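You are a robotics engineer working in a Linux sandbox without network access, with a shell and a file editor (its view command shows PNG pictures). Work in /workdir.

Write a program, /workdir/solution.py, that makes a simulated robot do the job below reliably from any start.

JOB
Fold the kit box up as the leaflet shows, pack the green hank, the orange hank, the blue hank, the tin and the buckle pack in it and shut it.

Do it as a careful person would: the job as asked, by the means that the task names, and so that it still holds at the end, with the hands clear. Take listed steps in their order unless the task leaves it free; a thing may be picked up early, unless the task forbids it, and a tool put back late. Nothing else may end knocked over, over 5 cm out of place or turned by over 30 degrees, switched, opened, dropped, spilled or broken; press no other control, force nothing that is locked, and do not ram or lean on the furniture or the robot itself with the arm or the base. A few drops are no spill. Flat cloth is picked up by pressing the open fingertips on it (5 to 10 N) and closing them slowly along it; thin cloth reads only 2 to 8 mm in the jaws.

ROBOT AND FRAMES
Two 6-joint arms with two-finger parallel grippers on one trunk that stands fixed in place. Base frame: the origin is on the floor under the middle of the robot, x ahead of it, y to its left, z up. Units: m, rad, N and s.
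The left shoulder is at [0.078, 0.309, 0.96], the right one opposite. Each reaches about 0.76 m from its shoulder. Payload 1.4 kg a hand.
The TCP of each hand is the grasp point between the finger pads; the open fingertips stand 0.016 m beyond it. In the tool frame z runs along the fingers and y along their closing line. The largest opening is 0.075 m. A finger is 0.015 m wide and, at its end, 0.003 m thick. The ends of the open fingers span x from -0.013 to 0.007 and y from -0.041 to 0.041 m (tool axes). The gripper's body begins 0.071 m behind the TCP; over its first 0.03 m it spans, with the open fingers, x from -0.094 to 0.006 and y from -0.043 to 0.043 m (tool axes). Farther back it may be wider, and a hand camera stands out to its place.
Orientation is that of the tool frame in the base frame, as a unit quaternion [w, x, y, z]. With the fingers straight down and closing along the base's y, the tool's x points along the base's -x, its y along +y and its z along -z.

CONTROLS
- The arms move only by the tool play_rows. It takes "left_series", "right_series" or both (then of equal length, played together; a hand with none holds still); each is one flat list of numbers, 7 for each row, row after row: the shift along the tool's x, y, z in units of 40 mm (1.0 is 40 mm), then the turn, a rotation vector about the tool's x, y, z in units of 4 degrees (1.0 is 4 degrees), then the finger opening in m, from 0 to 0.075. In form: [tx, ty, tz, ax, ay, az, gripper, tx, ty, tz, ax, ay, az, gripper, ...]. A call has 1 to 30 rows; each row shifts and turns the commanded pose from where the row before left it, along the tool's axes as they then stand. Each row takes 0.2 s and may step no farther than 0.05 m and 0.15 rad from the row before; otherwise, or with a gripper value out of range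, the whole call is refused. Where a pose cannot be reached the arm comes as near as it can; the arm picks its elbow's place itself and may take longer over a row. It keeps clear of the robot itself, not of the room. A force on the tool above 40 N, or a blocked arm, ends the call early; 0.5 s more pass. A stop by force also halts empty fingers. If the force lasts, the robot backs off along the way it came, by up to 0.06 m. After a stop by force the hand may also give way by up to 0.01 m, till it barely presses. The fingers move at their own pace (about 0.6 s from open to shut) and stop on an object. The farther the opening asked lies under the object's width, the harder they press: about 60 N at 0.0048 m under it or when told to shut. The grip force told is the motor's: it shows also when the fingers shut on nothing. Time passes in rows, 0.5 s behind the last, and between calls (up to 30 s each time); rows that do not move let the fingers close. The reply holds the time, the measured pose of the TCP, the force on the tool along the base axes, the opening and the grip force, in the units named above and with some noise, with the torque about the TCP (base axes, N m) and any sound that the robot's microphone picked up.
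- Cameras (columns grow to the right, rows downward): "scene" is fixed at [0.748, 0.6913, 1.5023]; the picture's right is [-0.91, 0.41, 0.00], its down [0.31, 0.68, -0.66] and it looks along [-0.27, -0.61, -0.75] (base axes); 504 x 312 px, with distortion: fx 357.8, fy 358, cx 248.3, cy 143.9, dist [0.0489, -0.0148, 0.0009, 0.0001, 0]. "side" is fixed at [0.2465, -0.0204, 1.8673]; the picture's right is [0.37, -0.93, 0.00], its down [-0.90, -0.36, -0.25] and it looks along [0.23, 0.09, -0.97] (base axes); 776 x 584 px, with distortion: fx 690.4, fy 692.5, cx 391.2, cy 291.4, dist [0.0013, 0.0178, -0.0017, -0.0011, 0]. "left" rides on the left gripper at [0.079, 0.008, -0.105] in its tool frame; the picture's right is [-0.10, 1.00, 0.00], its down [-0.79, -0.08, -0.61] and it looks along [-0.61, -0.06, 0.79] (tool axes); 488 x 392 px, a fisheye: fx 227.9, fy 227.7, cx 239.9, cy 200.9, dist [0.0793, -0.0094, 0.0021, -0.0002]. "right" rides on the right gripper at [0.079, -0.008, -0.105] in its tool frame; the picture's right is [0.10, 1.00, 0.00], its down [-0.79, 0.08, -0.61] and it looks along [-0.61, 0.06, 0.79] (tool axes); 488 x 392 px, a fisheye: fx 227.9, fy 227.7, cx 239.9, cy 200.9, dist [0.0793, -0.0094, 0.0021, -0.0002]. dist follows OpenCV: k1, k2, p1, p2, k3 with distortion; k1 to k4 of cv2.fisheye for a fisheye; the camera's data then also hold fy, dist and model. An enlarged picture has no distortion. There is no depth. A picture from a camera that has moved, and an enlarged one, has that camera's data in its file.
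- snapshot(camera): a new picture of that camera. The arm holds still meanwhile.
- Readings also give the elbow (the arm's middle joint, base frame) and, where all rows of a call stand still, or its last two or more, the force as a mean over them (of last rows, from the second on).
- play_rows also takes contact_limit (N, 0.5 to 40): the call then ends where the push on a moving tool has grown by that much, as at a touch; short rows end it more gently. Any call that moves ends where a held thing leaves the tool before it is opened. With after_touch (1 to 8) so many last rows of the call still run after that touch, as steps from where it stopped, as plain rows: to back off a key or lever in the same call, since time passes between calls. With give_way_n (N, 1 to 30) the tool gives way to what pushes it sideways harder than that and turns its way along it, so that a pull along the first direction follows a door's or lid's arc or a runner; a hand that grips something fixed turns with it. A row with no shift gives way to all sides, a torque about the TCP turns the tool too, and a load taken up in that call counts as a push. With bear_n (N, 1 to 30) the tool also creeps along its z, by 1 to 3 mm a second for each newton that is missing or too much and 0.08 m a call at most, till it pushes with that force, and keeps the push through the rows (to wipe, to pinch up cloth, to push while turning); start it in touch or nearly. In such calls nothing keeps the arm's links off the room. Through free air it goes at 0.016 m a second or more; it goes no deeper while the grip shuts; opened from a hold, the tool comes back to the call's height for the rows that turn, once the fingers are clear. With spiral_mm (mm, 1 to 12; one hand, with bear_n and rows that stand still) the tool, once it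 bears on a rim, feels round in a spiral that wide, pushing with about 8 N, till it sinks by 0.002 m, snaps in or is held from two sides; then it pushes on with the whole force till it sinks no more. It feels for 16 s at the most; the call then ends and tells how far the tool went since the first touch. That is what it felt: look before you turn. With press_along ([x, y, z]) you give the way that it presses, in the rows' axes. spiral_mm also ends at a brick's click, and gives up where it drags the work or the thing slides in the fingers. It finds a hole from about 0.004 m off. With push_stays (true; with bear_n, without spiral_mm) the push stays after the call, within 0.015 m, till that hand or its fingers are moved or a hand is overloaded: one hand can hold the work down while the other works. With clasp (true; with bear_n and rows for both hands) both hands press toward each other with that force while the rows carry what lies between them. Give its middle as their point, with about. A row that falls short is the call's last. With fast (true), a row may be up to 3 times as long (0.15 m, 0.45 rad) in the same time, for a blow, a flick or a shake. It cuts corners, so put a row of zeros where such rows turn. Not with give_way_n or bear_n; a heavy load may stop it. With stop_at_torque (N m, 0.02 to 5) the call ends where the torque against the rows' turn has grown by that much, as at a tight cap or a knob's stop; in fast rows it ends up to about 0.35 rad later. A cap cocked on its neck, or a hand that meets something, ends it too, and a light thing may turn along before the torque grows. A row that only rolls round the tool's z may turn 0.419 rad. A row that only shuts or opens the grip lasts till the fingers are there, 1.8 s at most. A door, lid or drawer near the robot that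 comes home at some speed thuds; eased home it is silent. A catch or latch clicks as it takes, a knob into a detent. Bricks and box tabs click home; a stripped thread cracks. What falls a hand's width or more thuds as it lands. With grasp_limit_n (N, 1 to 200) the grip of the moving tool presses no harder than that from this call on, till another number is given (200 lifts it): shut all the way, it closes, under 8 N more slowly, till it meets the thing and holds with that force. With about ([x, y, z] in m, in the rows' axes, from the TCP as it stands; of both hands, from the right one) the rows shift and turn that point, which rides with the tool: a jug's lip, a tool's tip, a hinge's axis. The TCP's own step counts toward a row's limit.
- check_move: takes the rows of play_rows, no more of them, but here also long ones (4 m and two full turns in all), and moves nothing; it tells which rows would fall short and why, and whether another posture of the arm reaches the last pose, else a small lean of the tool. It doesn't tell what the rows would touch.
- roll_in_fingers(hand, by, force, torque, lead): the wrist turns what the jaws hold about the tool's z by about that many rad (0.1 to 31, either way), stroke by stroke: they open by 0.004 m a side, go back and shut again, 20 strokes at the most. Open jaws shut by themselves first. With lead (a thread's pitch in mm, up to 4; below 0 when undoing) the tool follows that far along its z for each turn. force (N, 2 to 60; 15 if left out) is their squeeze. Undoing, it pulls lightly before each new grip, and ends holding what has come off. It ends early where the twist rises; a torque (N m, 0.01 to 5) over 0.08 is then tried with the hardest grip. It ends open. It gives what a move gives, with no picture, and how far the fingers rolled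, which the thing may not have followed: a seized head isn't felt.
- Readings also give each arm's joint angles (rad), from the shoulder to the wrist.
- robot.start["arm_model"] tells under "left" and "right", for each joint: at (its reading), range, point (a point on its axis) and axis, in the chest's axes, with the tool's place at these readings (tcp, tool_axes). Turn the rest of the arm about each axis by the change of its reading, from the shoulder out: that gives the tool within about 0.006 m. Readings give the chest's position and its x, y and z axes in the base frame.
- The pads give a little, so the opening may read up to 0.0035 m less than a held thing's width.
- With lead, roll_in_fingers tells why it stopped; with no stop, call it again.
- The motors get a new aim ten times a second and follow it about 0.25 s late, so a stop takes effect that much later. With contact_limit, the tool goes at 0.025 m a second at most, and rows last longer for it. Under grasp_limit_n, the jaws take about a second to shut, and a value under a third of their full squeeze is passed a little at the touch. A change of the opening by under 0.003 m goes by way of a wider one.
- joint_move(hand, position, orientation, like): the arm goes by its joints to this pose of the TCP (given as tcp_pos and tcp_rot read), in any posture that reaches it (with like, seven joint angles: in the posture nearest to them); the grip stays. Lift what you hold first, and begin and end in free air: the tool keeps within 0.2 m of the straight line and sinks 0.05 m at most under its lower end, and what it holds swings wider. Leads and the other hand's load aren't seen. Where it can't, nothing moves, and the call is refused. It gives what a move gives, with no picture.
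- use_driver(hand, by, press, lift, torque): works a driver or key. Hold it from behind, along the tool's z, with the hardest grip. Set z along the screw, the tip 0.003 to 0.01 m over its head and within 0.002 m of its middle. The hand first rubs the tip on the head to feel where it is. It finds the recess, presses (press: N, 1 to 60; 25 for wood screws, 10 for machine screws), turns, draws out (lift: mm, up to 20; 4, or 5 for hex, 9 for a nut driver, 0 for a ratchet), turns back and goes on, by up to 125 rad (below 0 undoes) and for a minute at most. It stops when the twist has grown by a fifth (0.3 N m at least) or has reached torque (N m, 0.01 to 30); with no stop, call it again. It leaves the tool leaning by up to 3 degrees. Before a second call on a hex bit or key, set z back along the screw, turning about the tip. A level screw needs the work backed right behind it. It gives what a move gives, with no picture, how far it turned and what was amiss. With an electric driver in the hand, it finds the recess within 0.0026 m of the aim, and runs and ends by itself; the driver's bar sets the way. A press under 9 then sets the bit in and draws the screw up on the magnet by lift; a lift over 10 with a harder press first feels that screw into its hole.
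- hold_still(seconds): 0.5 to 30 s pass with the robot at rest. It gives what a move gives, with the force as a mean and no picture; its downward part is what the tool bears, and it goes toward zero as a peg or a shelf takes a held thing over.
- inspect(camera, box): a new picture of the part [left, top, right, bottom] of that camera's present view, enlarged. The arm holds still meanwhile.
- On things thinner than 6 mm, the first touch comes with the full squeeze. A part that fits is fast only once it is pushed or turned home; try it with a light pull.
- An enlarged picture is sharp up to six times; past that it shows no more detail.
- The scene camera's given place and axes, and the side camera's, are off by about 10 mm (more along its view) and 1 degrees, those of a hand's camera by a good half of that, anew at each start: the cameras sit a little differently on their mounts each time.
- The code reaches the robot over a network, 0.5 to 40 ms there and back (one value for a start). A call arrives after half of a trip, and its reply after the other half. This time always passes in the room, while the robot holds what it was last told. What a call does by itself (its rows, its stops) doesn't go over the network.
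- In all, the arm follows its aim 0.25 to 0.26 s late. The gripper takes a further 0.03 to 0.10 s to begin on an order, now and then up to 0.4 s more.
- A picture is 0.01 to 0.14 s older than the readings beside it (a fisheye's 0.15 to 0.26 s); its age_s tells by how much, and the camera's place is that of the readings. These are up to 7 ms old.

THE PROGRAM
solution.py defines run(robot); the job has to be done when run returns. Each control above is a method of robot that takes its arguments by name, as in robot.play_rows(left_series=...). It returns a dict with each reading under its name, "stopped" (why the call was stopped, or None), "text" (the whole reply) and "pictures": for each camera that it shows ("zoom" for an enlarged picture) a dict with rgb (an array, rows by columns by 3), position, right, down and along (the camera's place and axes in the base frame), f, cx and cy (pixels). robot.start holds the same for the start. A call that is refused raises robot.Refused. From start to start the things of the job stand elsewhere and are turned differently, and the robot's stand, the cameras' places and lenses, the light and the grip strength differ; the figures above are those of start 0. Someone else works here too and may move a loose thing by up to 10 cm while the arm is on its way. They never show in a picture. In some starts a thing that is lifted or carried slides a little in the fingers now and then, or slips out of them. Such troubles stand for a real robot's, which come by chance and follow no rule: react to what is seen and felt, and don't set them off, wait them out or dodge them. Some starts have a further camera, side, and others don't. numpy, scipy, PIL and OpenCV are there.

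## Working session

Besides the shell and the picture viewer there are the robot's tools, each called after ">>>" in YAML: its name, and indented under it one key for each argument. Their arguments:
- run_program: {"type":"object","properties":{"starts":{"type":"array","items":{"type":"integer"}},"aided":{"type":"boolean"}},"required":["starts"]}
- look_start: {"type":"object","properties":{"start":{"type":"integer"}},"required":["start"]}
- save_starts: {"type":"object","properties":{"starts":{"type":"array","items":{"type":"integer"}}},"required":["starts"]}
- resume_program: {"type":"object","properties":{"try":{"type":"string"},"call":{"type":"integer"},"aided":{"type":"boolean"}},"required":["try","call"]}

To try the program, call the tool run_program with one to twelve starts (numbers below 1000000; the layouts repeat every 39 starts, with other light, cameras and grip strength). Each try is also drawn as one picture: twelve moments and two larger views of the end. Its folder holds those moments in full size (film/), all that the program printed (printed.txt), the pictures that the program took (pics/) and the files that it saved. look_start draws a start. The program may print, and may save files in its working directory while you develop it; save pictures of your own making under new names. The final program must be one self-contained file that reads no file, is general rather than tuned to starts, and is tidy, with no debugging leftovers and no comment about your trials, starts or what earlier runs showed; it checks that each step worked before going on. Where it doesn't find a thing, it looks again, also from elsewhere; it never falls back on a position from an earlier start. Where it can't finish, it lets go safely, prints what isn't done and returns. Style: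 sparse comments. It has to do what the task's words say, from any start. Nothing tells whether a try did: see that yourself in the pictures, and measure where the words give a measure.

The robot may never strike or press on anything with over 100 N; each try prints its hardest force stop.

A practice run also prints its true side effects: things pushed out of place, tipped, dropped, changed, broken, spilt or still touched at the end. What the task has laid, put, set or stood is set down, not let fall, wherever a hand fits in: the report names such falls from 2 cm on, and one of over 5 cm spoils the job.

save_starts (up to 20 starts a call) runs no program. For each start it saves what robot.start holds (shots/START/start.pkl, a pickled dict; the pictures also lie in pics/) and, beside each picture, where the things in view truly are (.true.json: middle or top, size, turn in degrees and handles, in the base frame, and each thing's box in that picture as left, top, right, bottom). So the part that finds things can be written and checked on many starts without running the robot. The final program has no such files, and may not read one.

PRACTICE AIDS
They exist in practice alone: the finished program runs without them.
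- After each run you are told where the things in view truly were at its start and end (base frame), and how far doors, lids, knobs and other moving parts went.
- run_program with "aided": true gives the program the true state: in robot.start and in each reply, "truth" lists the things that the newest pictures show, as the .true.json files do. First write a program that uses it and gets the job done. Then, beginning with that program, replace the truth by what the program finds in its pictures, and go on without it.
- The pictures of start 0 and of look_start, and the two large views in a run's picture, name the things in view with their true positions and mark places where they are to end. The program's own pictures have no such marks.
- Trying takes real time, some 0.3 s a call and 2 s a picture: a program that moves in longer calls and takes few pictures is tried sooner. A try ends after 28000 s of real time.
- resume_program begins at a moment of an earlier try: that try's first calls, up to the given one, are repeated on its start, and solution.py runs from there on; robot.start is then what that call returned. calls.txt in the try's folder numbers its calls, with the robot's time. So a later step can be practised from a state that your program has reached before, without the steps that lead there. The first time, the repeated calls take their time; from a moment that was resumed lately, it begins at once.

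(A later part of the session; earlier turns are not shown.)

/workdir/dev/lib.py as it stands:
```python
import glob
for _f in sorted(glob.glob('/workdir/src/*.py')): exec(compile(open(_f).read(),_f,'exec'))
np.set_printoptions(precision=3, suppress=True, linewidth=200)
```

```bash
cd /workdir; cat dev/h.py; cat dev/fullrun.py; cat dev/cl.py; cat dev/sm.py
```

```text
# development harness: logging, checkpoints
import sys,os,pickle,glob,time
exec(open('/workdir/dev/lib.py').read())
import types; sys.modules['job']=types.ModuleType('job'); Place.__module__='job'; sys.modules['job'].Place=Place
LOG=open('log.txt','a') if 'runs' in os.getcwd() else sys.stdout
def log(*a): print(*a,file=LOG,flush=True)
def save(path,rgb): cv2.imwrite(path,np.ascontiguousarray(rgb[...,::-1]))
def draw(c,places,k=1,col=(0,255,0)):
    im=cv2.resize(c['rgb'],None,fx=k,fy=k,interpolation=cv2.INTER_CUBIC)
    for n,(R,t) in places.items():
        P=np.c_[PANELS[n].outline,np.full(len(PANELS[n].outline),CARD/2)]@R.T+t
        Q=np.concatenate([np.linspace(a,b,8) for a,b in zip(P,np.roll(P,-1,0))])
        u=(project(c,Q)+.5)*k-.5
        cv2.polylines(im,[np.round(u*16).clip(-1e6,1e6).astype(np.int32)],True,col,1,cv2.LINE_AA,4)
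    return im
def truth(g):
    T=g.reply.get('truth') or []
    return {t['name'][8:]:round(t['now']) for t in T if 'now' in t and t['name'].startswith('kit') and abs(t['now'])>.6},[(*t['centre'][:2],t['yaw'],t['tilt']) for t in T if t['name']=='kit box']
f1=lambda v:' '.join('%.0f'%x for x in v)
def state(g,tag,hs=HANDS):
    R0,t0=g.world.frame(); out=['%.0f'%g.reply['t'],tag]; o=np.array([0,0,TIP])
    for h in hs:
        p,R=g.pose(h); a,B=g.world.tool(h,g.aim[h])
        out+=[h[0].upper(),'tip',f1(R0.T@(p+R@o-t0)*1e3),'| miss',f1(R0.T@(a+B@o-p-R@o)*1e3),'| F',f1(R0.T@np.array(g.reply[h+'_contact_force'])),'| w %.1f g %.0f'%(g.opening(h)*1e3,g.reply[h+'_grip_force'])]
    if os.path.exists('/workdir/JE'): out+=['je',deg(g.sent(hs[0])-g.q[hs[0]]).round(1)]
    out+=[l for l in g.reply['text'].split('\n') if not l.startswith(('left','right','chest','t:'))]
    if 'truth' in g.reply: out+=truth(g)
    log(*out)
def keep(g,tag=''):
    os.makedirs('st',exist_ok=True); d={k:v for k,v in g.__dict__.items() if k not in('robot','world','arms','reply')}
    pickle.dump((d,g.world.x,g.world.P,g.robot.start.get('arm_model')),open('st/%.1f.pkl'%g.reply['t'],'wb')); log('keep',tag,'t',g.reply['t'],'call',getattr(g.robot,'n','?'))
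class Count:
    def __init__(s,robot,n): s.robot=robot; s.start=robot.start; s.Refused=robot.Refused; s.n=n; s.t=robot.start['t']
    def __getattr__(s,name):
        f=getattr(s.robot,name)
        def call(**k):
            r=f(**k); s.n+=1; return r
        return call
def resume(robot,run,cls,n=0):
    f=min(glob.glob(f'/workdir/runs/{run}*/st/*.pkl'),key=lambda x:abs(float(os.path.basename(x)[:-4])-robot.start['t'])); log('from',f,robot.start['t'])
    d,x,P,m=pickle.load(open(f,'rb')); robot.start['arm_model']=m; robot.start.setdefault('chest position',[0,0,.96])
    g=cls(Count(robot,n)); g.__dict__.update(d); g.world.x,g.world.P=x,P; return g
NS=[0]
def show(g,v,k=1):
    NS[0]+=1; os.makedirs('my',exist_ok=True); save('my/%03d.png'%NS[0],draw(g.world.camera(v)[0],g.world.places(),k))
    pickle.dump((v,g.world.x,g.world.P,g.reply.get('truth'),getattr(g.world,'prior',None)),open('my/%03d.pkl'%NS[0],'wb'))
def peek(g,at,half=50,cam='side'):
    c=pickle.load(open('/workdir/shots/%d/start.pkl'%int(os.getcwd().split('start')[-1].split('_')[0]),'rb'))['pictures'][cam]; R0,t0=g.world.frame()
    u=project(c,R0@mm(at)+t0); H,W=c['rgb'].shape[:2]; hy=half*H/W; x=np.clip(u[0],half,W-half); y=np.clip(u[1],hy,H-hy)
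    z=g.robot.inspect(camera=cam,box=[int(x-half),int(y-hy),int(x+half),int(y+hy)])['pictures']['zoom']
    NS[0]+=1; os.makedirs('my',exist_ok=True); save('my/%03d.png'%NS[0],z['rgb'])
_fit=World.fit
def _fit2(w,v): w.prior=(w.x.copy(),w.P.copy()); return _fit(w,v)
World.fit=_fit2
class Dev(Job):
    def go(s,goals,*a):
        super().go(goals,*a); s.record(goals)
    def record(s,goals):
        with open('arrivals.txt','a') as f:
            for h in goals: print(s.reply['t'],HANDS.index(h),*np.r_[s.aim[h],s.lead[h],s.q[h]].round(4),file=f)
    def seen(s,v,m): show(s,v); log('  look',NS[0],v['hand'],'%.2f'%m,{k:round(a) for k,a in s.world.angles().items() if abs(a)>1},s.world.x[BOX:BOX+3]*[1e3,1e3,57.3])
    def trace(s,tag,h,*a):
        if a and isinstance(a[0],Stroke): k=a[0]; log('  stroke',k.name,'flip',k.flip,'lean',k.lean,'tilt',k.tilt,'along',k.along,'pin %.1f shut %.1f'%(k.pin*1e3,k.shut*1e3))
        if tag.startswith('KEEP'):
            if 'truth' in s.robot.start: full(s,tag)
            return keep(s,tag)
        state(s,tag,[h] if h else HANDS)
def calib(g,b):
    w=g.world; w.x[BOX:BOX+3]=b
    for k,(p,yaw,pitch,roll) in enumerate([([.36,.2,.95],35,0,0),([.46,.17,.86],0,28,17),([.42,.16,.84],75,6,-17)]):
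        g.go({h:Key(np.array(p)*[1,sg,1]+[0,.03,0],turn(EZ,-sg*yaw)@expm(rad([sg*roll,-pitch,0]))@DOWN,OPEN) for h,sg in zip(HANDS,(1,-1))})
        for h in HANDS:
            v=g.view(h); w.see_fingertips(v); g.seen(v,w.fit(v))
def zoomhand(g,h,box=(150,120,330,260)):
    z=g.robot.inspect(camera=h,box=list(box))['pictures']['zoom']; NS[0]+=1; os.makedirs('my',exist_ok=True); save('my/%03d.png'%NS[0],z['rgb'])
def spy(g,h,c,at,half=40):
    R0,t0=g.world.frame(); u=project(c,R0@mm(at)+t0); x=np.clip(u[0],half,488-half); y=np.clip(u[1],half*.7,392-half*.7); zoomhand(g,h,[int(x-half),int(y-half*.7),int(x+half),int(y+half*.7)])
def bk(g,tip,z,y,w=0.,F=(0,0,0)):
    R0,t0=g.world.frame(); return fingertip(R0@mm(tip)+t0,R0@axes(np.array(z,float),np.array(y,float)),w,R0@np.array(F,float))
class Null:
    def __init__(s,r): s.start=r.start; s.Refused=r.Refused
    def __getattr__(s,n): return lambda **k:{**s.start,'stopped':None,'text':''}
def full(g,tag,cam='side'):
    r=g.robot.snapshot(camera=cam); NS[0]+=1; os.makedirs('my',exist_ok=True); save('my/%03d.png'%NS[0],r['pictures'][cam]['rgb'])
    if 'truth' in r: g.reply['truth']=r['truth']
    state(g,tag)

def attempt(g,*steps):
    import traceback
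    try:
        for n in steps: getattr(g,n)()
        log('ALL DONE')
    except Trouble as e: log('GAVE UP',e)
    except Exception: log(traceback.format_exc())
    g.leave(); full(g,'end','scene')
STEPS=('survey','bend_inner_wall','raise_sides','fold_ears','close_front','fold_lid','pack','shut')
exec(open('/workdir/dev/h.py').read())
def run(robot):
    attempt(Dev(Count(robot,0)),*STEPS)
# compact log: python3 dev/cl.py run_glob [from_t] [to_t] [drop-regex]
import sys,re,glob,ast
d=sorted(glob.glob('/workdir/runs/'+sys.argv[1]) or glob.glob('/workdir/runs/'+sys.argv[1]+'*'))[-1]; a=float(sys.argv[2]) if len(sys.argv)>2 else 0; b=float(sys.argv[3]) if len(sys.argv)>3 else 1e9
drop=sys.argv[4] if len(sys.argv)>4 else '^keep'
def short(k): return k.replace('lid wing','w').replace('wing','w').replace('lid flap','flap').replace('right ','R').replace('left ','L').replace('front ear','fe').replace('back ear','be').replace('side','s').replace('front wall','F').replace('wall top','T').replace('inner wall','I').replace('back wall','B')
t=0; prev={'look':{},'true':{}}; print(d)
for l in open(d+'/log.txt'):
    l=l.rstrip(); m=re.match(r'(\d+) ',l)
    if m: t=int(m.group(1))
    kind='look' if l.startswith('  look') else 'true'
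    def f(m):
        try: D=ast.literal_eval(m.group(0))
        except Exception: return m.group(0)
        P=prev[kind]; out=' '.join('%s%d'%(short(k)+'=',v) for k,v in D.items() if abs(P.get(k,0)-v)>=2)
        P.update({k:v for k,v in D.items() if abs(P.get(k,0)-v)>=2}); return '{'+out+'}'
    l=re.sub(r'\{[^}]*\}',f,l); l=re.sub(r'stops so far: \d+(, the hardest at \d+ N)?|np.float64','',l); l=l if l.startswith('WHY') else re.sub(r'stopped in row[^{]*','',l); l=re.sub(r'\[\(0\.(\d+), (-?[\d.]+), (-?\d+)\.0, (\d+)\)\]',r'@\1,\2,\3,\4',l)
    l=re.sub(r'(\d)\.\d+(?=[ \]]|$)',r'\1',l) if kind=='look' and 0 else l
    l=l.replace('(the readings are from after the stop); the commanded pose is now the measured one','').replace('| ','').replace('  ',' ')
    if kind=='look':
        if '{}' in l and float(l.split()[3])>.7: continue
        l=re.sub(r'\[.*',lambda m:'['+' '.join('%.0f'%float(x) for x in m.group(0).strip('[]').split())+']',l)
    if a<=t<=b and not re.search(drop,l): print(l[:230])
# short summary of runs: milestones, troubles
import sys,glob,re
for d in sorted(glob.glob('/workdir/runs/%s*'%sys.argv[1])):
    out=[]; t=0; acts=[]
    for l in open(d+'/log.txt'):
        w=l.split()
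        if not w: continue
        if w[0].isdigit(): t=int(w[0])
        if w[0]=='stroke': acts.append('s')
        elif w[0] in('overfold','slide','lift','roll','raise','pack','lid'): acts.append({'overfold':'o','slide':'S','lift':'L','roll':'R','raise':'U','pack':'p','lid':'D'}[w[0]])
        elif len(w)>1 and w[1]=='twist': acts.append('t')
        elif len(w)>2 and w[1]=='ear' and w[2]!='left': acts.append('w')
        elif w[0]=='keep' and len(w)>2:
            n=l.split('KEEP')[-1].split(' t ')[0].split(); out.append('%s[%s]%d#%s'%(''.join(x[0] for x in n) if len(n)>1 else n[0][:5],''.join(acts),t,w[-1])); acts=[]
        elif w[0]=='WHY': out.append('<stop@%d %s>'%(t,re.sub(r".*stopped in|\(the readings.*|the force on the tool passed its limit at|; the commanded.*",'',l.strip())[:70]))
        elif w[0] in('TROUBLE','GAVE','ALL','realign') or 'Error' in l or l.startswith('  File'): out.append('<%s@%d>'%(l.strip()[:110],t))
    print(d[14:],' '.join(out),''.join(acts),'end',t,'\n')
```

```bash
cd /workdir; for s in 1/ 36 4 17; do python3 dev/cl.py 090_start$s 0 1000 '^keep' | grep -E '^runs|^/work| roll |^roll|pinch|press|home|WHY|rolled|decide|harder|lifted' | cut -c1-210 | head -34; done
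```

```text
/workdir/runs/090_start1/
table [ 0.295 -0.429 0.9  0.576] leaflet [0.747 0.189] -6 home [0.415 0.  0.052] [('gree', 0.87, 0.585, -0.295), ('oran', 0.94, 0.435, -0.263), ('blue', 0.94, 0.345, 0.379), ('buck', 0.93, 0.557, 0.415), ('tin'
/workdir/runs/090_start36
table [ 0.256 -0.471 0.9  0.534] leaflet [0.744 0.009] -4 home [0.43 0.08 3.246] [('gree', 0.89, 0.34, -0.367), ('oran', 0.83, 0.35, -0.273), ('blue', 0.95, 0.356, 0.341), ('buck', 0.93, 0.506, 0.435), ('tin', 
320 pinched L tip 26 -158 26 miss -1 -2 1 F 4 -2 2 w 2.2 g 36 R tip -45 18 5 miss 0 -5 -2 F 5 3 21 w 0.0 g 11 {I=26 T=22 F=4} @417,0.037,179,0
328 lifted L tip 50 -147 114 miss -1 -1 -1 F -2 1 -1 w 50.1 g 0 {I=14 T=12 F=42} @417,0.038,179,0
328 KEEP lifted L tip 50 -147 114 miss -1 -1 -1 F -2 1 -1 w 50.1 g 0 R tip -44 19 5 miss 1 -5 -2 F 5 3 23 w 0.0 g 11 {} @417,0.038,179,0
roll left (55, -1, 0, 55) 1.68
335 roll L tip 59 -66 48 miss -4 -1 -12 F 5 -12 13 w 36.1 g 3 {Rfe=107 T=57 I=41 F=91 Lfe=112} @417,0.038,179,0
337 harder L tip 59 -65 47 miss -4 -3 -12 F 1 -16 15 w 36.3 g 4 {Lfe=110} @417,0.037,179,0
339 pinch L tip 59 -80 35 miss -4 2 -11 F 2 -2 10 w 8.5 g 52 {Rfe=90 T=62 I=118 Rs=88 Lfe=90} @418,0.037,180,0
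WHY ['', 'stopped in row 8 (left hand): the arm was blocked; the commanded pose is now the measured one']
decide [(0.26), (0.9)]
354 rolled L tip 5 -68 125 miss -0 -4 -1 F 7 -2 -1 w 50.1 g 0 {Lbe=86 I=68 T=36 F=51 Rfe=88} @418,0.075,168,0
roll left (55, -1, 0, 65) 1.47
379 roll L tip 53 -38 45 miss 2 -29 -9 F 3 -1 4 w 35.1 g 0 {I=93 T=46 F=85} @416,0.061,-177,0
381 pinch L tip 52 -62 22 miss 3 -16 2 F 2 1 0 w 0.0 g 45 {Rfe=90 I=107 F=88 T=49} @416,0.061,-177,0
decide [(0.92)]
386 rolled L tip -9 -106 125 miss 1 -1 -1 F -4 2 1 w 50.3 g 0 {I=68 T=36 F=51} @416,0.062,-178,0
roll left (55, -1, -15, 55) 1.51
392 roll L tip 52 -65 35 miss 3 -2 0 F 2 -8 7 w 35.9 g 2 {Rfe=92 T=44 I=82 F=90 Lfe=92} @416,0.062,-177,0
395 pinch L tip 53 -79 25 miss 2 1 -1 F 4 -2 5 w 8.5 g 54 {Rfe=90 I=117 T=62 Lfe=90} @416,0.062,-177,0
398 press L tip 56 -79 21 miss -1 1 -4 F 4 -2 23 w 9.6 g 7 heard: click, click {I=96 T=84} @417,0.062,-177,0
401 home L tip 56 -78 23 miss -1 0 -5 F 1 -2 22 w 16.5 g 0 {I=92 T=88} @417,0.062,-177,0
decide [(0.92)]
404 rolled L tip -10 -108 125 miss 0 0 -1 F -5 2 0 w 49.8 g 0 {} @417,0.062,-177,0
/workdir/runs/090_start4
table [ 0.307 -0.441 0.9  0.558] leaflet [ 0.753 -0.054] 18 home [0.42 0.  0. ] [('gree', 0.93, 0.495, -0.235), ('oran', 0.97, 0.441, -0.347), ('blue', 0.73, 0.601, 0.439), ('buck', 0.92, 0.711, 0.385), ('tin',
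WHY ['left hand out of reach, approached as far as the arm can: row 5 (row 5: the arm would meet the other arm; short by 0.005 m and 0.017 rad)']
WHY ['left hand out of reach, approached as far as the arm can: row 5 (row 5: the arm would meet the other arm; short by 0.023 m and 0.017 rad)']
380 pinched L tip 45 17 3 miss 1 -4 -0 F -2 2 22 w 0.0 g 0 R tip -1 -160 25 miss 1 1 2 F -2 -1 2 w 2.2 g 37 {I=42 T=10} @406,0.016,6,0
387 lifted R tip -27 -149 111 miss 3 1 1 F 1 1 -2 w 50.4 g 0 {I=28 F=38} @406,0.016,6,0
387 KEEP lifted L tip 43 18 3 miss 1 -4 -0 F -2 2 22 w 0.0 g 0 R tip -27 -149 111 miss 3 1 1 F 1 1 -2 w 50.4 g 0 {} @406,0.016,6,0
roll right (-55, 1, 0, 55) 1.92
415 roll R tip -57 -64 44 miss 2 -3 -9 F -2 -10 11 w 33.5 g 6 {Lfe=104 T=20 I=91 F=91} @41,-0.031,2,0
418 pinch R tip -57 -77 37 miss 2 -1 -13 F -1 -1 10 w 9.8 g 54 {Lfe=90 T=40 I=129 Rs=90} @41,-0.031,2,0
WHY ['', 'stopped in row 8 (right hand): the arm was blocked; the commanded pose is now the measured one']
decide [(0.8), (0.87)]
432 rolled R tip 2 -60 124 miss -1 -1 0 F -6 -2 -1 w 49.5 g 0 {I=72 T=23 F=51 Rfe=88} @417,-0.08,6,0
roll right (-55, 1, 15, 55) 2.35
458 roll R tip -54 -71 43 miss -1 4 -8 F -0 -10 10 w 48.5 g 58 {I=123 T=-6 F=69} @411,-0.034,1,0
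461 pinch R tip -54 -65 50 miss -1 -13 -26 F -3 -8 12 w 48.8 g 58 {B=4 F=76 Rs=92} @411,-0.033,1,4
decide [(0.97)]
465 rolled R tip 11 -111 127 miss -3 2 -3 F 4 3 1 w 49.6 g 0 {I=72 T=5 F=51 Rs=88 Rfe=96} @411,-0.034,1,0
roll right (-55, 1, 0, 65) 2.37
472 roll R tip -55 -63 38 miss 0 -4 -2 F -4 -8 7 w 35.6 g 2 {Lfe=97 T=17 I=103 F=91} @411,-0.033,1,0
474 pinch R tip -54 -78 24 miss -1 -0 0 F -1 1 4 w 8.5 g 43 {Lfe=90 I=124 T=54 Ls=91} @411,-0.033,1,0
WHY ['', 'stopped in row 8 (right hand): the arm was blocked; the commanded pose is now the measured one']
decide [(0.54), (0.95)]
488 rolled R tip 3 -90 124 miss -1 -1 0 F -7 -2 -1 w 50.1 g 0 {I=73 T=31 F=52 Rfe=88} @414,-0.054,5,0
roll right (-55, 1, -15, 55) 2.66
502 roll R tip -61 -70 37 miss 6 3 -2 F -4 -9 11 w 49.1 g 48 {I=121 T=-4 F=67 Rs=90} @414,-0.054,5,0
504 pinch R tip -60 -66 37 miss 5 -12 -13 F -6 -9 11 w 48.9 g 59 {Lfe=94 B=2 F=78 Rs=92} @415,-0.053,5,1
decide [(0.96)]
510 rolled R tip 10 -110 124 miss -1 1 -0 F 5 2 1 w 49.8 g 0 {I=73 T=9 F=52 Rs=88 Rfe=96} @415,-0.053,5,0
roll right (-66, 1, 0, 55) 3.36
516 roll R tip -68 -64 37 miss 2 -3 -2 F -2 -7 8 w 35.7 g 2 {Lfe=96 T=23 I=98 F=91} @415,-0.053,5,0
519 pinch R tip -67 -79 26 miss 1 1 -2 F -3 1 5 w 8.1 g 49 {Lfe=90 I=123 T=56} @415,-0.053,5,0
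523 press R tip -68 -79 23 miss 2 1 -5 F -8 -2 23 w 9.2 g 7 heard: click, click {I=99 T=81} @415,-0.053,5,0
525 home R tip -69 -79 23 miss 3 1 -5 F -2 -2 23 w 18.4 g 0 {I=93 T=87} @415,-0.053,5,0
/workdir/runs/090_start17
table [ 0.169 -0.531 0.9  0.468] leaflet [ 0.612 -0.126] 2 home [ 0.41 -0.08  0.052] [('gree', 0.97, 0.245, -0.469), ('oran', 0.97, 0.473, -0.391), ('blue', 1.0, 0.301, 0.291), ('buck', 0.94, 0.251, 0.405), ('t
WHY ['', 'stopped in row 9 (right hand): the force on the tool passed its limit at 40 N ']
378 pinched L tip -50 18 -2 miss 6 -3 5 F -0 -1 19 w 0.0 g 0 R tip 22 -158 25 miss 3 -2 2 F 1 -2 2 w 2.4 g 34 {I=37 T=13} @424,-0.056,2,0
386 lifted R tip 23 -151 117 miss 1 1 1 F -1 -1 -3 w 50.4 g 0 {I=24 T=9 F=40} @424,-0.056,2,0
386 KEEP lifted L tip -51 18 -2 miss 6 -3 5 F -0 -1 20 w 0.0 g 0 R tip 23 -151 117 miss 1 1 1 F -1 -1 -3 w 50.4 g 0 {} @424,-0.056,2,0
roll right (-42, 1, 15, 55) 2.72
393 roll R tip -42 -63 47 miss -0 -5 -11 F -5 -9 10 w 35.7 g 2 {T=36 I=67 Lfe=108 F=91 Rfe=108} @424,-0.056,2,0
395 harder R tip -42 -61 45 miss -0 -7 -9 F -1 -14 15 w 36.2 g 5 {} @424,-0.056,2,0
397 pinch R tip -42 -77 35 miss -0 -1 -11 F 0 1 8 w 8.9 g 51 {T=48 I=126 Lfe=90 Rfe=90} @424,-0.056,2,0
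401 press R tip -46 -76 24 miss 4 -2 -6 F -0 -2 23 w 11.0 g 4 {T=70 I=107} @424,-0.056,2,0
WHY ['', 'stopped in row 8 (right hand): the arm was blocked; the commanded pose is now the measured one']
decide [(0.89), (0.92)]
415 rolled R tip 10 -59 125 miss 2 -1 -1 F -5 -2 -1 w 50.2 g 0 {I=70 Lbe=77 T=38 F=51 Rfe=88 Ls=89} @421,-0.108,7,0
roll right (-55, 1, 0, 55) 1.27
449 roll R tip -55 -61 59 miss 0 -7 -24 F -1 -11 20 w 35.7 g 0 {Lfe=105 F=91} @418,-0.107,6,0
451 harder R tip -55 -59 59 miss 0 -9 -23 F -1 -15 24 w 36.2 g 2 {Lfe=109 I=68} @418,-0.107,6,0
453 pinch R tip -55 -73 54 miss -0 -5 -30 F -2 -1 20 w 0.0 g 38 {Lfe=92 T=75 F=87 Ls=91 Rs=89} @418,-0.107,6,0
decide [(0.98)]
458 rolled R tip 9 -114 123 miss 0 -0 1 F 5 1 1 w 49.8 g 0 {T=40 Rs=87 F=52} @418,-0.107,6,0
roll right (-55, 1, 0, 55) 1.53
WHY ['', 'stopped in row 12 (right hand): the force on the tool passed its limit at 40 N ']
decide [(0.88)]
473 rolled R tip 11 -132 123 miss 1 -1 1 F -6 -2 -1 w 50.4 g 0 {F=50 Rfe=96} @42,-0.084,4,0
roll right (-55, 1, 0, 65) 1.52
484 roll R tip -56 -45 64 miss 1 -22 -29 F -3 -8 19 w 35.5 g 0 {Lfe=106 I=46 T=55 F=91 Rs=92} @42,-0.084,4,0
486 harder R tip -55 -27 62 miss -0 -41 -26 F -2 -6 15 w 35.5 g 0 {I=53 Lfe=112 T=49} @42,-0.084,4,0
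488 pinch R tip -54 -33 45 miss -1 -45 -21 F -3 4 12 w 0.0 g 42 {I=73 Lfe=97 T=36 F=88} @42,-0.084,4,0
decide [(0.88)]
494 rolled R tip 11 -113 123 miss -1 0 1 F 4 2 1 w 50.2 g 0 {I=70 T=39 Rs=87 F=52} @42,-0.084,4,0
roll right (-55, 1, -15, 55) 1.71
501 roll R tip -59 -91 41 miss 4 23 -6 F -5 -19 20 w 54.9 g 55 {Lfe=105 I=92 T=32 F=38} @421,-0.08,3,0
503 pinch R tip -60 -89 37 miss 5 11 -13 F -6 -6 16 w 53.3 g 46 {Lfe=127 I=89 T=36 F=45 Rs=89} @421,-0.08,3,0
decide [(0.78)]
```

```bash
cd /workdir; ls runs/090_start17; sed -n 215,222p runs/090_start17/calls.txt | cut -c1-300; python3 dev/cl.py 090_start4/ 690 870 | cut -c1-200 | head -60
```

```text
arrivals.txt
calls.txt
film
film.png
log.txt
my
pics
printed.txt
solution.py
st
215 400.7 s play_rows
216 402.5 s play_rows
217 404.6 s play_rows
218 408.6 s play_rows
219 409.3 s joint_move
220 411.8 s play_rows
221 412.6 s joint_move
222 414.7 s play_rows
/workdir/runs/090_start4/
700 up L tip -98 142 138 miss 4 -25 7 F -4 7 -8 w 2.4 g 36 R tip -1 -22 3 miss 2 1 -0 F 0 -0 22 w 0.0 g 16 {Lw=91 lid=-8} @411,-0.053,2,3
 look 121 left 0.91 {B=18 Lw=91} [420 -59 1]
703 KEEP raised L tip -92 205 148 miss -1 -1 -1 F -0 -1 -2 w 40.4 g 0 R tip -3 -23 1 miss 2 1 2 F 1 -1 20 w 0.0 g 16 {} @41,-0.053,2,0
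pack tin right 2.05 (90, -1, 28, 0, 0, 0) 0.22 ((62, -30), 270)
spot tin 0.52 [ 0.525 -0.375] 0
spot tin 0.73 [ 0.523 -0.393] 0
TROUBLE the tin has moved
pack tin right 2.31 (90, -1, 28, 0, 0, 0) 0.16 ((62, -30), 270)
spot tin 0.54 [ 0.525 -0.375] 0
 look 124 right 0.86 {I=91} [420 -58 1]
spot tin 0.73 [ 0.523 -0.393] 0
TROUBLE the tin has moved
pack buckle pack left 3.77 (0, -1, 40, 0, 15, -12) 0.71 ((63, 28), 180)
spot buckle pack 0.84 [0.699 0.387] 153
737 grip L tip 284 442 7 miss -1 1 2 F -14 -2 4 w 40.2 g 3 {lid=-1} @41,-0.053,2,0
 look 125 left 0.80 {T=99} [420 -58 1]
743 carried L tip 64 29 93 miss -1 -1 1 F -1 0 2 w 37.3 g 18 {B=19} @41,-0.053,2,0
748 down L tip 62 25 13 miss 1 3 -9 F -4 4 10 w 35.9 g 18 {} @418,-0.054,2,0
spot buckle pack 0.75 [ 0.559 -0.032] 90
in box [132.503 23.302] 1 False
751 KEEP buckle pack L tip 57 28 111 miss -0 -0 3 F -1 -1 -2 w 47.0 g 0 R tip -101 -262 213 miss 3 2 1 F 3 -0 0 w 75.0 g 0 {} @418,-0.054,2,0
pack buckle pack right 1.59 (0, 1, -15, 0, 0, -12) 0.22 ((63, 28), 90)
spot buckle pack 0.66 [ 0.497 -0.01 ] 18
TROUBLE the buckle pack has moved
pack green hank right 0.13 (0, 1, 0, 0, 0, 0) 0.1 ((-66, 0), 90)
spot green hank 1.04 [ 0.491 -0.237] 33
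764 grip R tip 58 -181 0 miss 2 1 2 F 3 -0 -0 w 30.0 g 0 {} @418,-0.054,2,0
768 carried R tip -68 2 92 miss 2 -0 2 F 3 4 -1 w 27.6 g 17 {} @418,-0.054,2,0
774 down R tip -68 -1 3 miss 2 1 1 F -1 -1 6 w 27.6 g 18 {} @418,-0.054,2,0
spot green hank 0.98 [ 0.355 -0.061] 93
in box [-67.977  1.773] 2 True
776 KEEP green hank L tip -76 381 217 miss -3 2 -2 F 3 -1 1 w 47.0 g 0 R tip -62 0 114 miss -0 1 0 F -1 1 -1 w 38.5 g 0 {T=85} @412,-0.053,3,0
pack orange hank right 0.91 (0, -1, 15, 0, 0, 0) 0.15 ((-24, 0), 270)
spot orange hank 0.92 [ 0.439 -0.353] 105
786 grip R tip 7 -293 2 miss 2 0 0 F -0 1 0 w 28.1 g 0 {} @412,-0.053,3,0
793 carried R tip -24 2 95 miss 1 -3 -1 F 3 1 1 w 27.4 g 18 {} @412,-0.053,3,0
800 down R tip -28 -2 4 miss 4 2 -0 F 1 2 6 w 27.4 g 18 {} @412,-0.053,3,0
spot orange hank 1.02 [ 0.395 -0.067] 93
in box [-28.156 -5.217] 1 True
802 KEEP orange hank L tip -77 382 216 miss -1 1 -1 F 3 -0 1 w 47.0 g 0 R tip -26 -1 115 miss 1 2 -1 F -1 0 -2 w 38.4 g 0 {} @413,-0.053,3,0
pack blue hank left 2.13 (0, 1, -28, 0, 0, -12) 0.39 ((18, 0), 270)
spot blue hank 0.85 [0.605 0.445] 99
812 grip L tip 195 500 5 miss 1 -0 2 F -3 -0 4 w 30.5 g 17 {} @413,-0.053,3,0
819 carried L tip 19 -0 93 miss -1 0 1 F -6 4 -1 w 30.4 g 18 {} @413,-0.053,3,0
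824 down L tip 17 2 11 miss 1 -2 -7 F 3 -2 10 w 30.2 g 18 {} @413,-0.053,3,0
spot blue hank 0.95 [ 0.442 -0.051] 93
in box [18.231 7.459] 1 True
827 KEEP blue hank L tip 18 1 111 miss -1 -3 3 F 0 -0 -2 w 39.0 g 0 R tip -98 -261 214 miss 0 3 1 F 2 1 -1 w 38.4 g 0 {} @413,-0.053,3,0
pack tin right 1.54 (120, -1, 40, 0, 0, 0) 0.71 ((62, -30), 270)
spot tin 0.57 [ 0.507 -0.365] 0
 look 137 right 0.76 {I=93} [424 -59 2]
spot tin 0.74 [ 0.439 -0.055] 0
TROUBLE the tin has moved
pack buckle pack right 1.71 (0, 1, -15, 0, -15, 0) 0.14 ((63, 28), 90)
spot buckle pack 0.75 [ 0.501 -0.032] -3
TROUBLE the buckle pack has moved
pack buckle pack right 1.94 (0, 1, -28, 0, 0, 12) 0.58 ((63, 28), 360)
spot buckle pack 0.8 [ 0.575 -0.02 ] 93
TROUBLE the buckle pack has moved
```

```bash
cd /workdir; cat src/c_x_scene.py
```

```text
# Length, width and height of the things to pack.
THINGS = {"green hank": mm([93, 28, 20]), "orange hank": mm([93, 28, 20]), "blue hank": mm([93, 28, 20]),
          "buckle pack": mm([52, 36, 18]), "tin": mm([41, 41, 18])}
LEAFLET, LEAFLET_LEAN = mm([410, 290]), 25
WORKTOP = np.array([[0.16, -0.72], [0.9, 0.72]])
Place = namedtuple("Place", "score xy yaw")


def hues(image):
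    """For each coloured thing, where a balanced picture shows its colour."""
    r, g, b = np.moveaxis(image + 0.01, 2, 0)
    return {"green hank": (g > 0.97 * r) & (g > 1.2 * b) & (g < 0.55), "blue hank": (b > 1.35 * r) & (b > 1.25 * g),
            "orange hank": (r > 1.55 * g) & (g > 1.45 * b), "buckle pack": (r > 1.6 * g) & (g < 1.3 * b)}


def board(foot):
    """The leaflet as a block, from the place of its foot."""
    R = turn(EZ, foot.yaw) @ turn(EY, LEAFLET_LEAN)
    return R, np.r_[foot.xy, TABLE] + R @ [0.02, 0, LEAFLET[1] / 2], np.r_[0.02, LEAFLET / 2]


def veil(camera, block, margin):
    """The pixels that a block hides."""
    R, middle, half = block
    corners = np.array(list(itertools.product((-1, 1), repeat=3))) * (half + margin) @ R.T + middle
    points = np.vstack([np.linspace(a, b, 6) for a, b in itertools.combinations(corners, 2)])
    pixels = project(camera, points[unit(points - camera["position"]) @ camera["along"] > 0.1])
    mask = np.zeros(camera["rgb"].shape[:2], np.uint8)
    if len(pixels) > 2:
        cv2.fillConvexPoly(mask, cv2.convexHull(pixels.clip(-9999, 9999).astype(np.int32)), 1)
    return mask


def past_fingers(camera, image):
    """The pixels that the camera's own hand leaves free."""
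    spheres = hand_spheres(camera.get("opening", OPEN))
    spheres = spheres[spheres[:, 0] < 0]
    near = uncovered(placed(camera, camera["mount"], camera["axes"]), spheres[:, :3], spheres[:, 3] * 1.7 + 0.002) == 0
    dark = (image.mean(2) < 0.62) & (np.ptp(image, axis=2) < 0.1) & ~hues(image)["green hank"]
    return 1 - cv2.dilate((near & dark).astype(np.uint8), np.ones((9, 9), np.uint8))


class Chart:
    """Hand pictures redrawn from above on a level plane; rows run along x."""

    def __init__(self, cameras, bounds, cell, height, blocks=()):
        self.low, self.cell = np.array(bounds[0]), cell
        self.x, self.y = (np.arange(low, high, cell) for low, high in zip(*bounds))
        self.points = np.dstack(np.meshgrid(self.x, self.y, TABLE + height, indexing="ij"))
        self.images, self.seen = [], []
        for camera in cameras:
            image = balanced(camera)
            clear = uncovered(camera, *camera["arm"]) & past_fingers(camera, image)
            for block in blocks:
                clear &= 1 - veil(camera, block, 0.012)
            rays, pixels = unit(self.points - camera["position"]), project(camera, self.points)
            self.images.append(sample(image, pixels))
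            self.seen.append((sample(clear * np.float32(1), pixels) > 0.9) & (rays @ camera["along"] > 0.55))
            self.seen[-1] = self.seen[-1] * np.float32(rays[..., 2] ** 2)

    def mean(self, feature):
        """A feature's mean over the pictures that show each cell, the steep views counting most."""
        return sum(feature(image) * seen for image, seen in zip(self.images, self.seen)) / (sum(self.seen) + 0.02)

    def cells(self, points):
        return (np.asarray(points)[..., :2] - self.low) / self.cell

    def covered(self, places, margin):
        """The cells under the card, and within a margin of it."""
        mask = np.zeros(self.points.shape[:2], np.uint8)
        for name, (R, t) in places.items():
            cv2.fillPoly(mask, [self.cells(RINGS[name] @ R.T + t)[:, ::-1].round().astype(np.int32)], 1)
        return cv2.distanceTransform(1 - mask, cv2.DIST_L2, 3) * self.cell <= margin

    def match(self, labels, pattern, reach, yaws):
        """The places at which a pattern, given as weights at points in its own frame, fits best for each yaw."""
        steps = np.arange(-int(reach / self.cell), int(reach / self.cell) + 1) * self.cell
        grid, found = np.dstack(np.meshgrid(steps, steps, indexing="ij")), []
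        for yaw in yaws:
            kernel = pattern(grid @ turn(EZ, yaw)[:2, :2]).astype(np.float32)
            scores = cv2.filter2D(labels.astype(np.float32), -1, kernel, borderType=cv2.BORDER_CONSTANT)
            i, j = np.unravel_index(scores.argmax(), scores.shape)
            found.append(Place(scores[i, j] / kernel[kernel > 0].sum(), np.array([self.x[i], self.y[j]]), yaw))
        return sorted(found, key=lambda place: -place.score)


def find_card(cameras, angles, yaws):
    """The likely places of the box, best first."""
    plan = Chart([], [(-0.4, -0.4), (0.4, 0.4)], 0.004, 0)
    shape = plan.covered(fold(angles), 0) * np.float32(1.5) - 0.5 * plan.covered(fold(angles), 0.025)
    chart = Chart(cameras, WORKTOP - [(0.06, 0), (0, 0)], 0.006, CARD)
    return chart.match(chart.mean(card_map), lambda p: sample(shape.astype(np.float32), plan.cells(p)[..., ::-1]),
                       0.38, yaws)


def find_table(cameras, places):
    """The table's front right and back left corners: the first steps in colour that run all along it."""
    chart, bounds = Chart(cameras, WORKTOP, 0.003, 0), WORKTOP.copy()
    seen = (sum(chart.seen) > 0.1) & ~chart.covered(places, 0.02)

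    def edge(axis, band, places, order):
        def step(image):
            image = cv2.GaussianBlur(image, (0, 0), 1)
            return abs(np.roll(image, 2, axis) - np.roll(image, -2, axis)).max(2) / (image.max(2) + 0.05)

        steps = cv2.dilate(np.moveaxis(chart.mean(step), axis, 0), np.ones((3, 1), np.uint8))[:, band]
        known = np.moveaxis(seen, axis, 0)[:, band]
        strength = np.array([np.percentile(row[k], 20) if k.sum() > 50 else 0 for row, k in zip(steps, known)])
        for i in order:
            if strength[i] > 0.05 and strength[i] >= strength[max(0, i - 3):i + 4].max():
                return places[i]
        return places[order[-1]]

    band = (chart.x > 0.34) & (chart.x < 0.75)
    bounds[0, 1] = edge(1, band, chart.y, np.flatnonzero(chart.y < -0.35)[:2:-1])
    bounds[1, 1] = edge(1, band, chart.y, np.flatnonzero(chart.y > 0.35)[:-3])
    band = (chart.y > bounds[0, 1]) & (chart.y < bounds[1, 1])
    bounds[0, 0] = edge(0, band, chart.x, np.flatnonzero(chart.x < 0.42)[:2:-1])
    return bounds


def find_leaflet(cameras, table, places):
    """The place of the leaflet's foot: a thin dark line on the table, with drawings of the card behind it."""
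    chart = Chart(cameras, [(0.42, table[0, 1] + 0.03), (1.0, table[1, 1] - 0.03)], 0.003, 0)

    def line(image):
        light = cv2.GaussianBlur(image.mean(2), (0, 0), 1)
        before = np.roll(light, 6, 0)
        return ((np.minimum(before, np.roll(light, -4, 0)) - light) * 8 * (before > 0.7)).clip(0, 1)

    def pattern(p):
        return (abs(p[..., 0]) < 0.004) * np.sign(LEAFLET[0] / 2 - abs(p[..., 1])) * (abs(p[..., 1]) < 0.25)

    free = ~chart.covered(places, 0.012)
    drawn = (chart.mean(lambda image: card_map(image) > 0) > 0.6) & free
    near = cv2.distanceTransform((~drawn).astype(np.uint8), cv2.DIST_L2, 3) * chart.cell < 0.13
    return chart.match(chart.mean(line) * (free & near), pattern, 0.25, np.arange(-30, 31, 2))[0]


def find_thing(cameras, name, bounds, blocks, floor=0.0):
    """The place of a thing: by its colour, or for the tin by the round rim of its lid."""
    length, width, height = THINGS[name]
    if name == "tin":
        return find_rim(Chart(cameras, bounds, 0.002, floor + height, blocks), width / 2)

    def pattern(p):
        along, across = abs(p[..., 0]), abs(p[..., 1])
        if "hank" in name:
            beyond = np.hypot(np.maximum(along - (length - width) / 2, 0), across) - width / 2
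            return (beyond < 0) * (along > 0.013) - 0.5 * (beyond > 0.002) * (beyond < 0.012)
        beyond = np.maximum(along - length / 2, across - width / 2)
        return (beyond < 0) - 0.5 * (beyond > 0.002) * (beyond < 0.012)

    chart = Chart(cameras, bounds, 0.002, floor + 0.55 * height, blocks)
    labels = chart.mean(lambda image: hues(image)[name] * 1.25 - 0.25)
    best = chart.match(labels, pattern, 0.06, range(0, 180, 15))[0]
    return chart.match(labels, pattern, 0.06, best.yaw + np.arange(-9, 10, 3))[0]


def find_rim(chart, radius):
    ways = rad(np.arange(0, 360, 15))
    ways = np.c_[np.cos(ways), np.sin(ways)]

    def rim(image):
        light = cv2.GaussianBlur(image.mean(2), (0, 0), 0.6)
        slope, shifts = np.dstack(np.gradient(light)), (ways * radius / chart.cell).round().astype(int)
        grey = (np.ptp(image, axis=2) < 0.12) & (light > 0.35)
        fits = [np.roll((abs(slope @ way) - abs(slope @ (way[::-1] * [1, -1])) / 2).clip(-0.02, 0.04), -shift, (0, 1))
                for way, shift in zip(ways, shifts)]
        return np.mean(fits, 0) / 0.04 * (cv2.blur(grey * np.float32(1), (13, 13)) > 0.8)

    chart.seen = [cv2.erode(seen, np.ones((15, 15), np.uint8)) for seen in chart.seen]
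    return chart.match(chart.mean(rim), lambda p: norm(p, axis=2) < 0.003, 0.004, [0])[0]
```

```bash
cd /workdir; ls runs/090_start4/my | tail -40 | tr '\n' ' '; ls runs/090_start4/pics | tail -50 | tr '\n' ' '; cat dev/last.py; grep -n "KEEP buckle" -B3 runs/090_start4/log.txt | cut -c1-120
```

```text
115.png 116.pkl 116.png 117.pkl 117.png 118.png 119.pkl 119.png 120.pkl 120.png 121.pkl 121.png 122.png 123.pkl 123.png 124.pkl 124.png 125.pkl 125.png 126.pkl 126.png 127.png 128.pkl 128.png 129.pkl 129.png 130.png 131.pkl 131.png 132.pkl 132.png 133.png 134.pkl 134.png 135.pkl 135.png 136.png 137.pkl 137.png 138.png 454_right.json 454_right.png 459_right.json 459_right.png 460_side.json 460_side.png 462_right.json 462_right.png 469_right.json 469_right.png 475_right.json 475_right.png 476_side.json 476_side.png 478_left.json 478_left.png 485_left.json 485_left.png 491_left.json 491_left.png 492_side.json 492_side.png 494_right.json 494_right.png 496_left.json 496_left.png 497_right.json 497_right.png 499_left.json 499_left.png 500_right.json 500_right.png 502_left.json 502_left.png 503_right.json 503_right.png 505_right.json 505_right.png 507_right.json 507_right.png 509_right.json 509_right.png 511_right.json 511_right.png 513_right.json 513_right.png 515_right.json 515_right.png 517_scene.json 517_scene.png import sys,glob,os; sys.path.insert(0,'/workdir/dev')
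from base import *
a=sys.argv[1:]; d=sorted(glob.glob('/workdir/runs/'+os.environ.get('R','')+'*'))[-1]; print(d)
if os.path.exists(d+'/log.txt') and not os.environ.get('Q'): print(open(d+'/log.txt').read()[-7000:])
f=sorted(glob.glob(d+'/my/*.png'))
if a: f=eval('f[%s]'%a[0])
if os.path.exists('/workdir/pics/a.png'): os.remove('/workdir/pics/a.png')
if f: sheet([cv2.imread(x)[...,::-1] for x in f],int(a[1]) if len(a)>1 else 4,'/workdir/pics/a.png',float(a[2]) if len(a)>2 else 1)
329-  look 126 left 0.90 {'front wall': 90, 'wall top': 99, 'inner wall': 92, 'back wall': 18, 'flap': 57, 'left side': 
330-spot buckle pack 0.75 [ 0.559 -0.032] 90
331-in box [132.503  23.302] 1 False
332:751 KEEP buckle pack L tip 57 28 111 | miss -0 -0 3 | F -1 -1 -2 | w 47.0 g 0 R tip -101 -262 213 | miss 3 2 1 | F 3
333:keep KEEP buckle pack t 751.2 call 393
```

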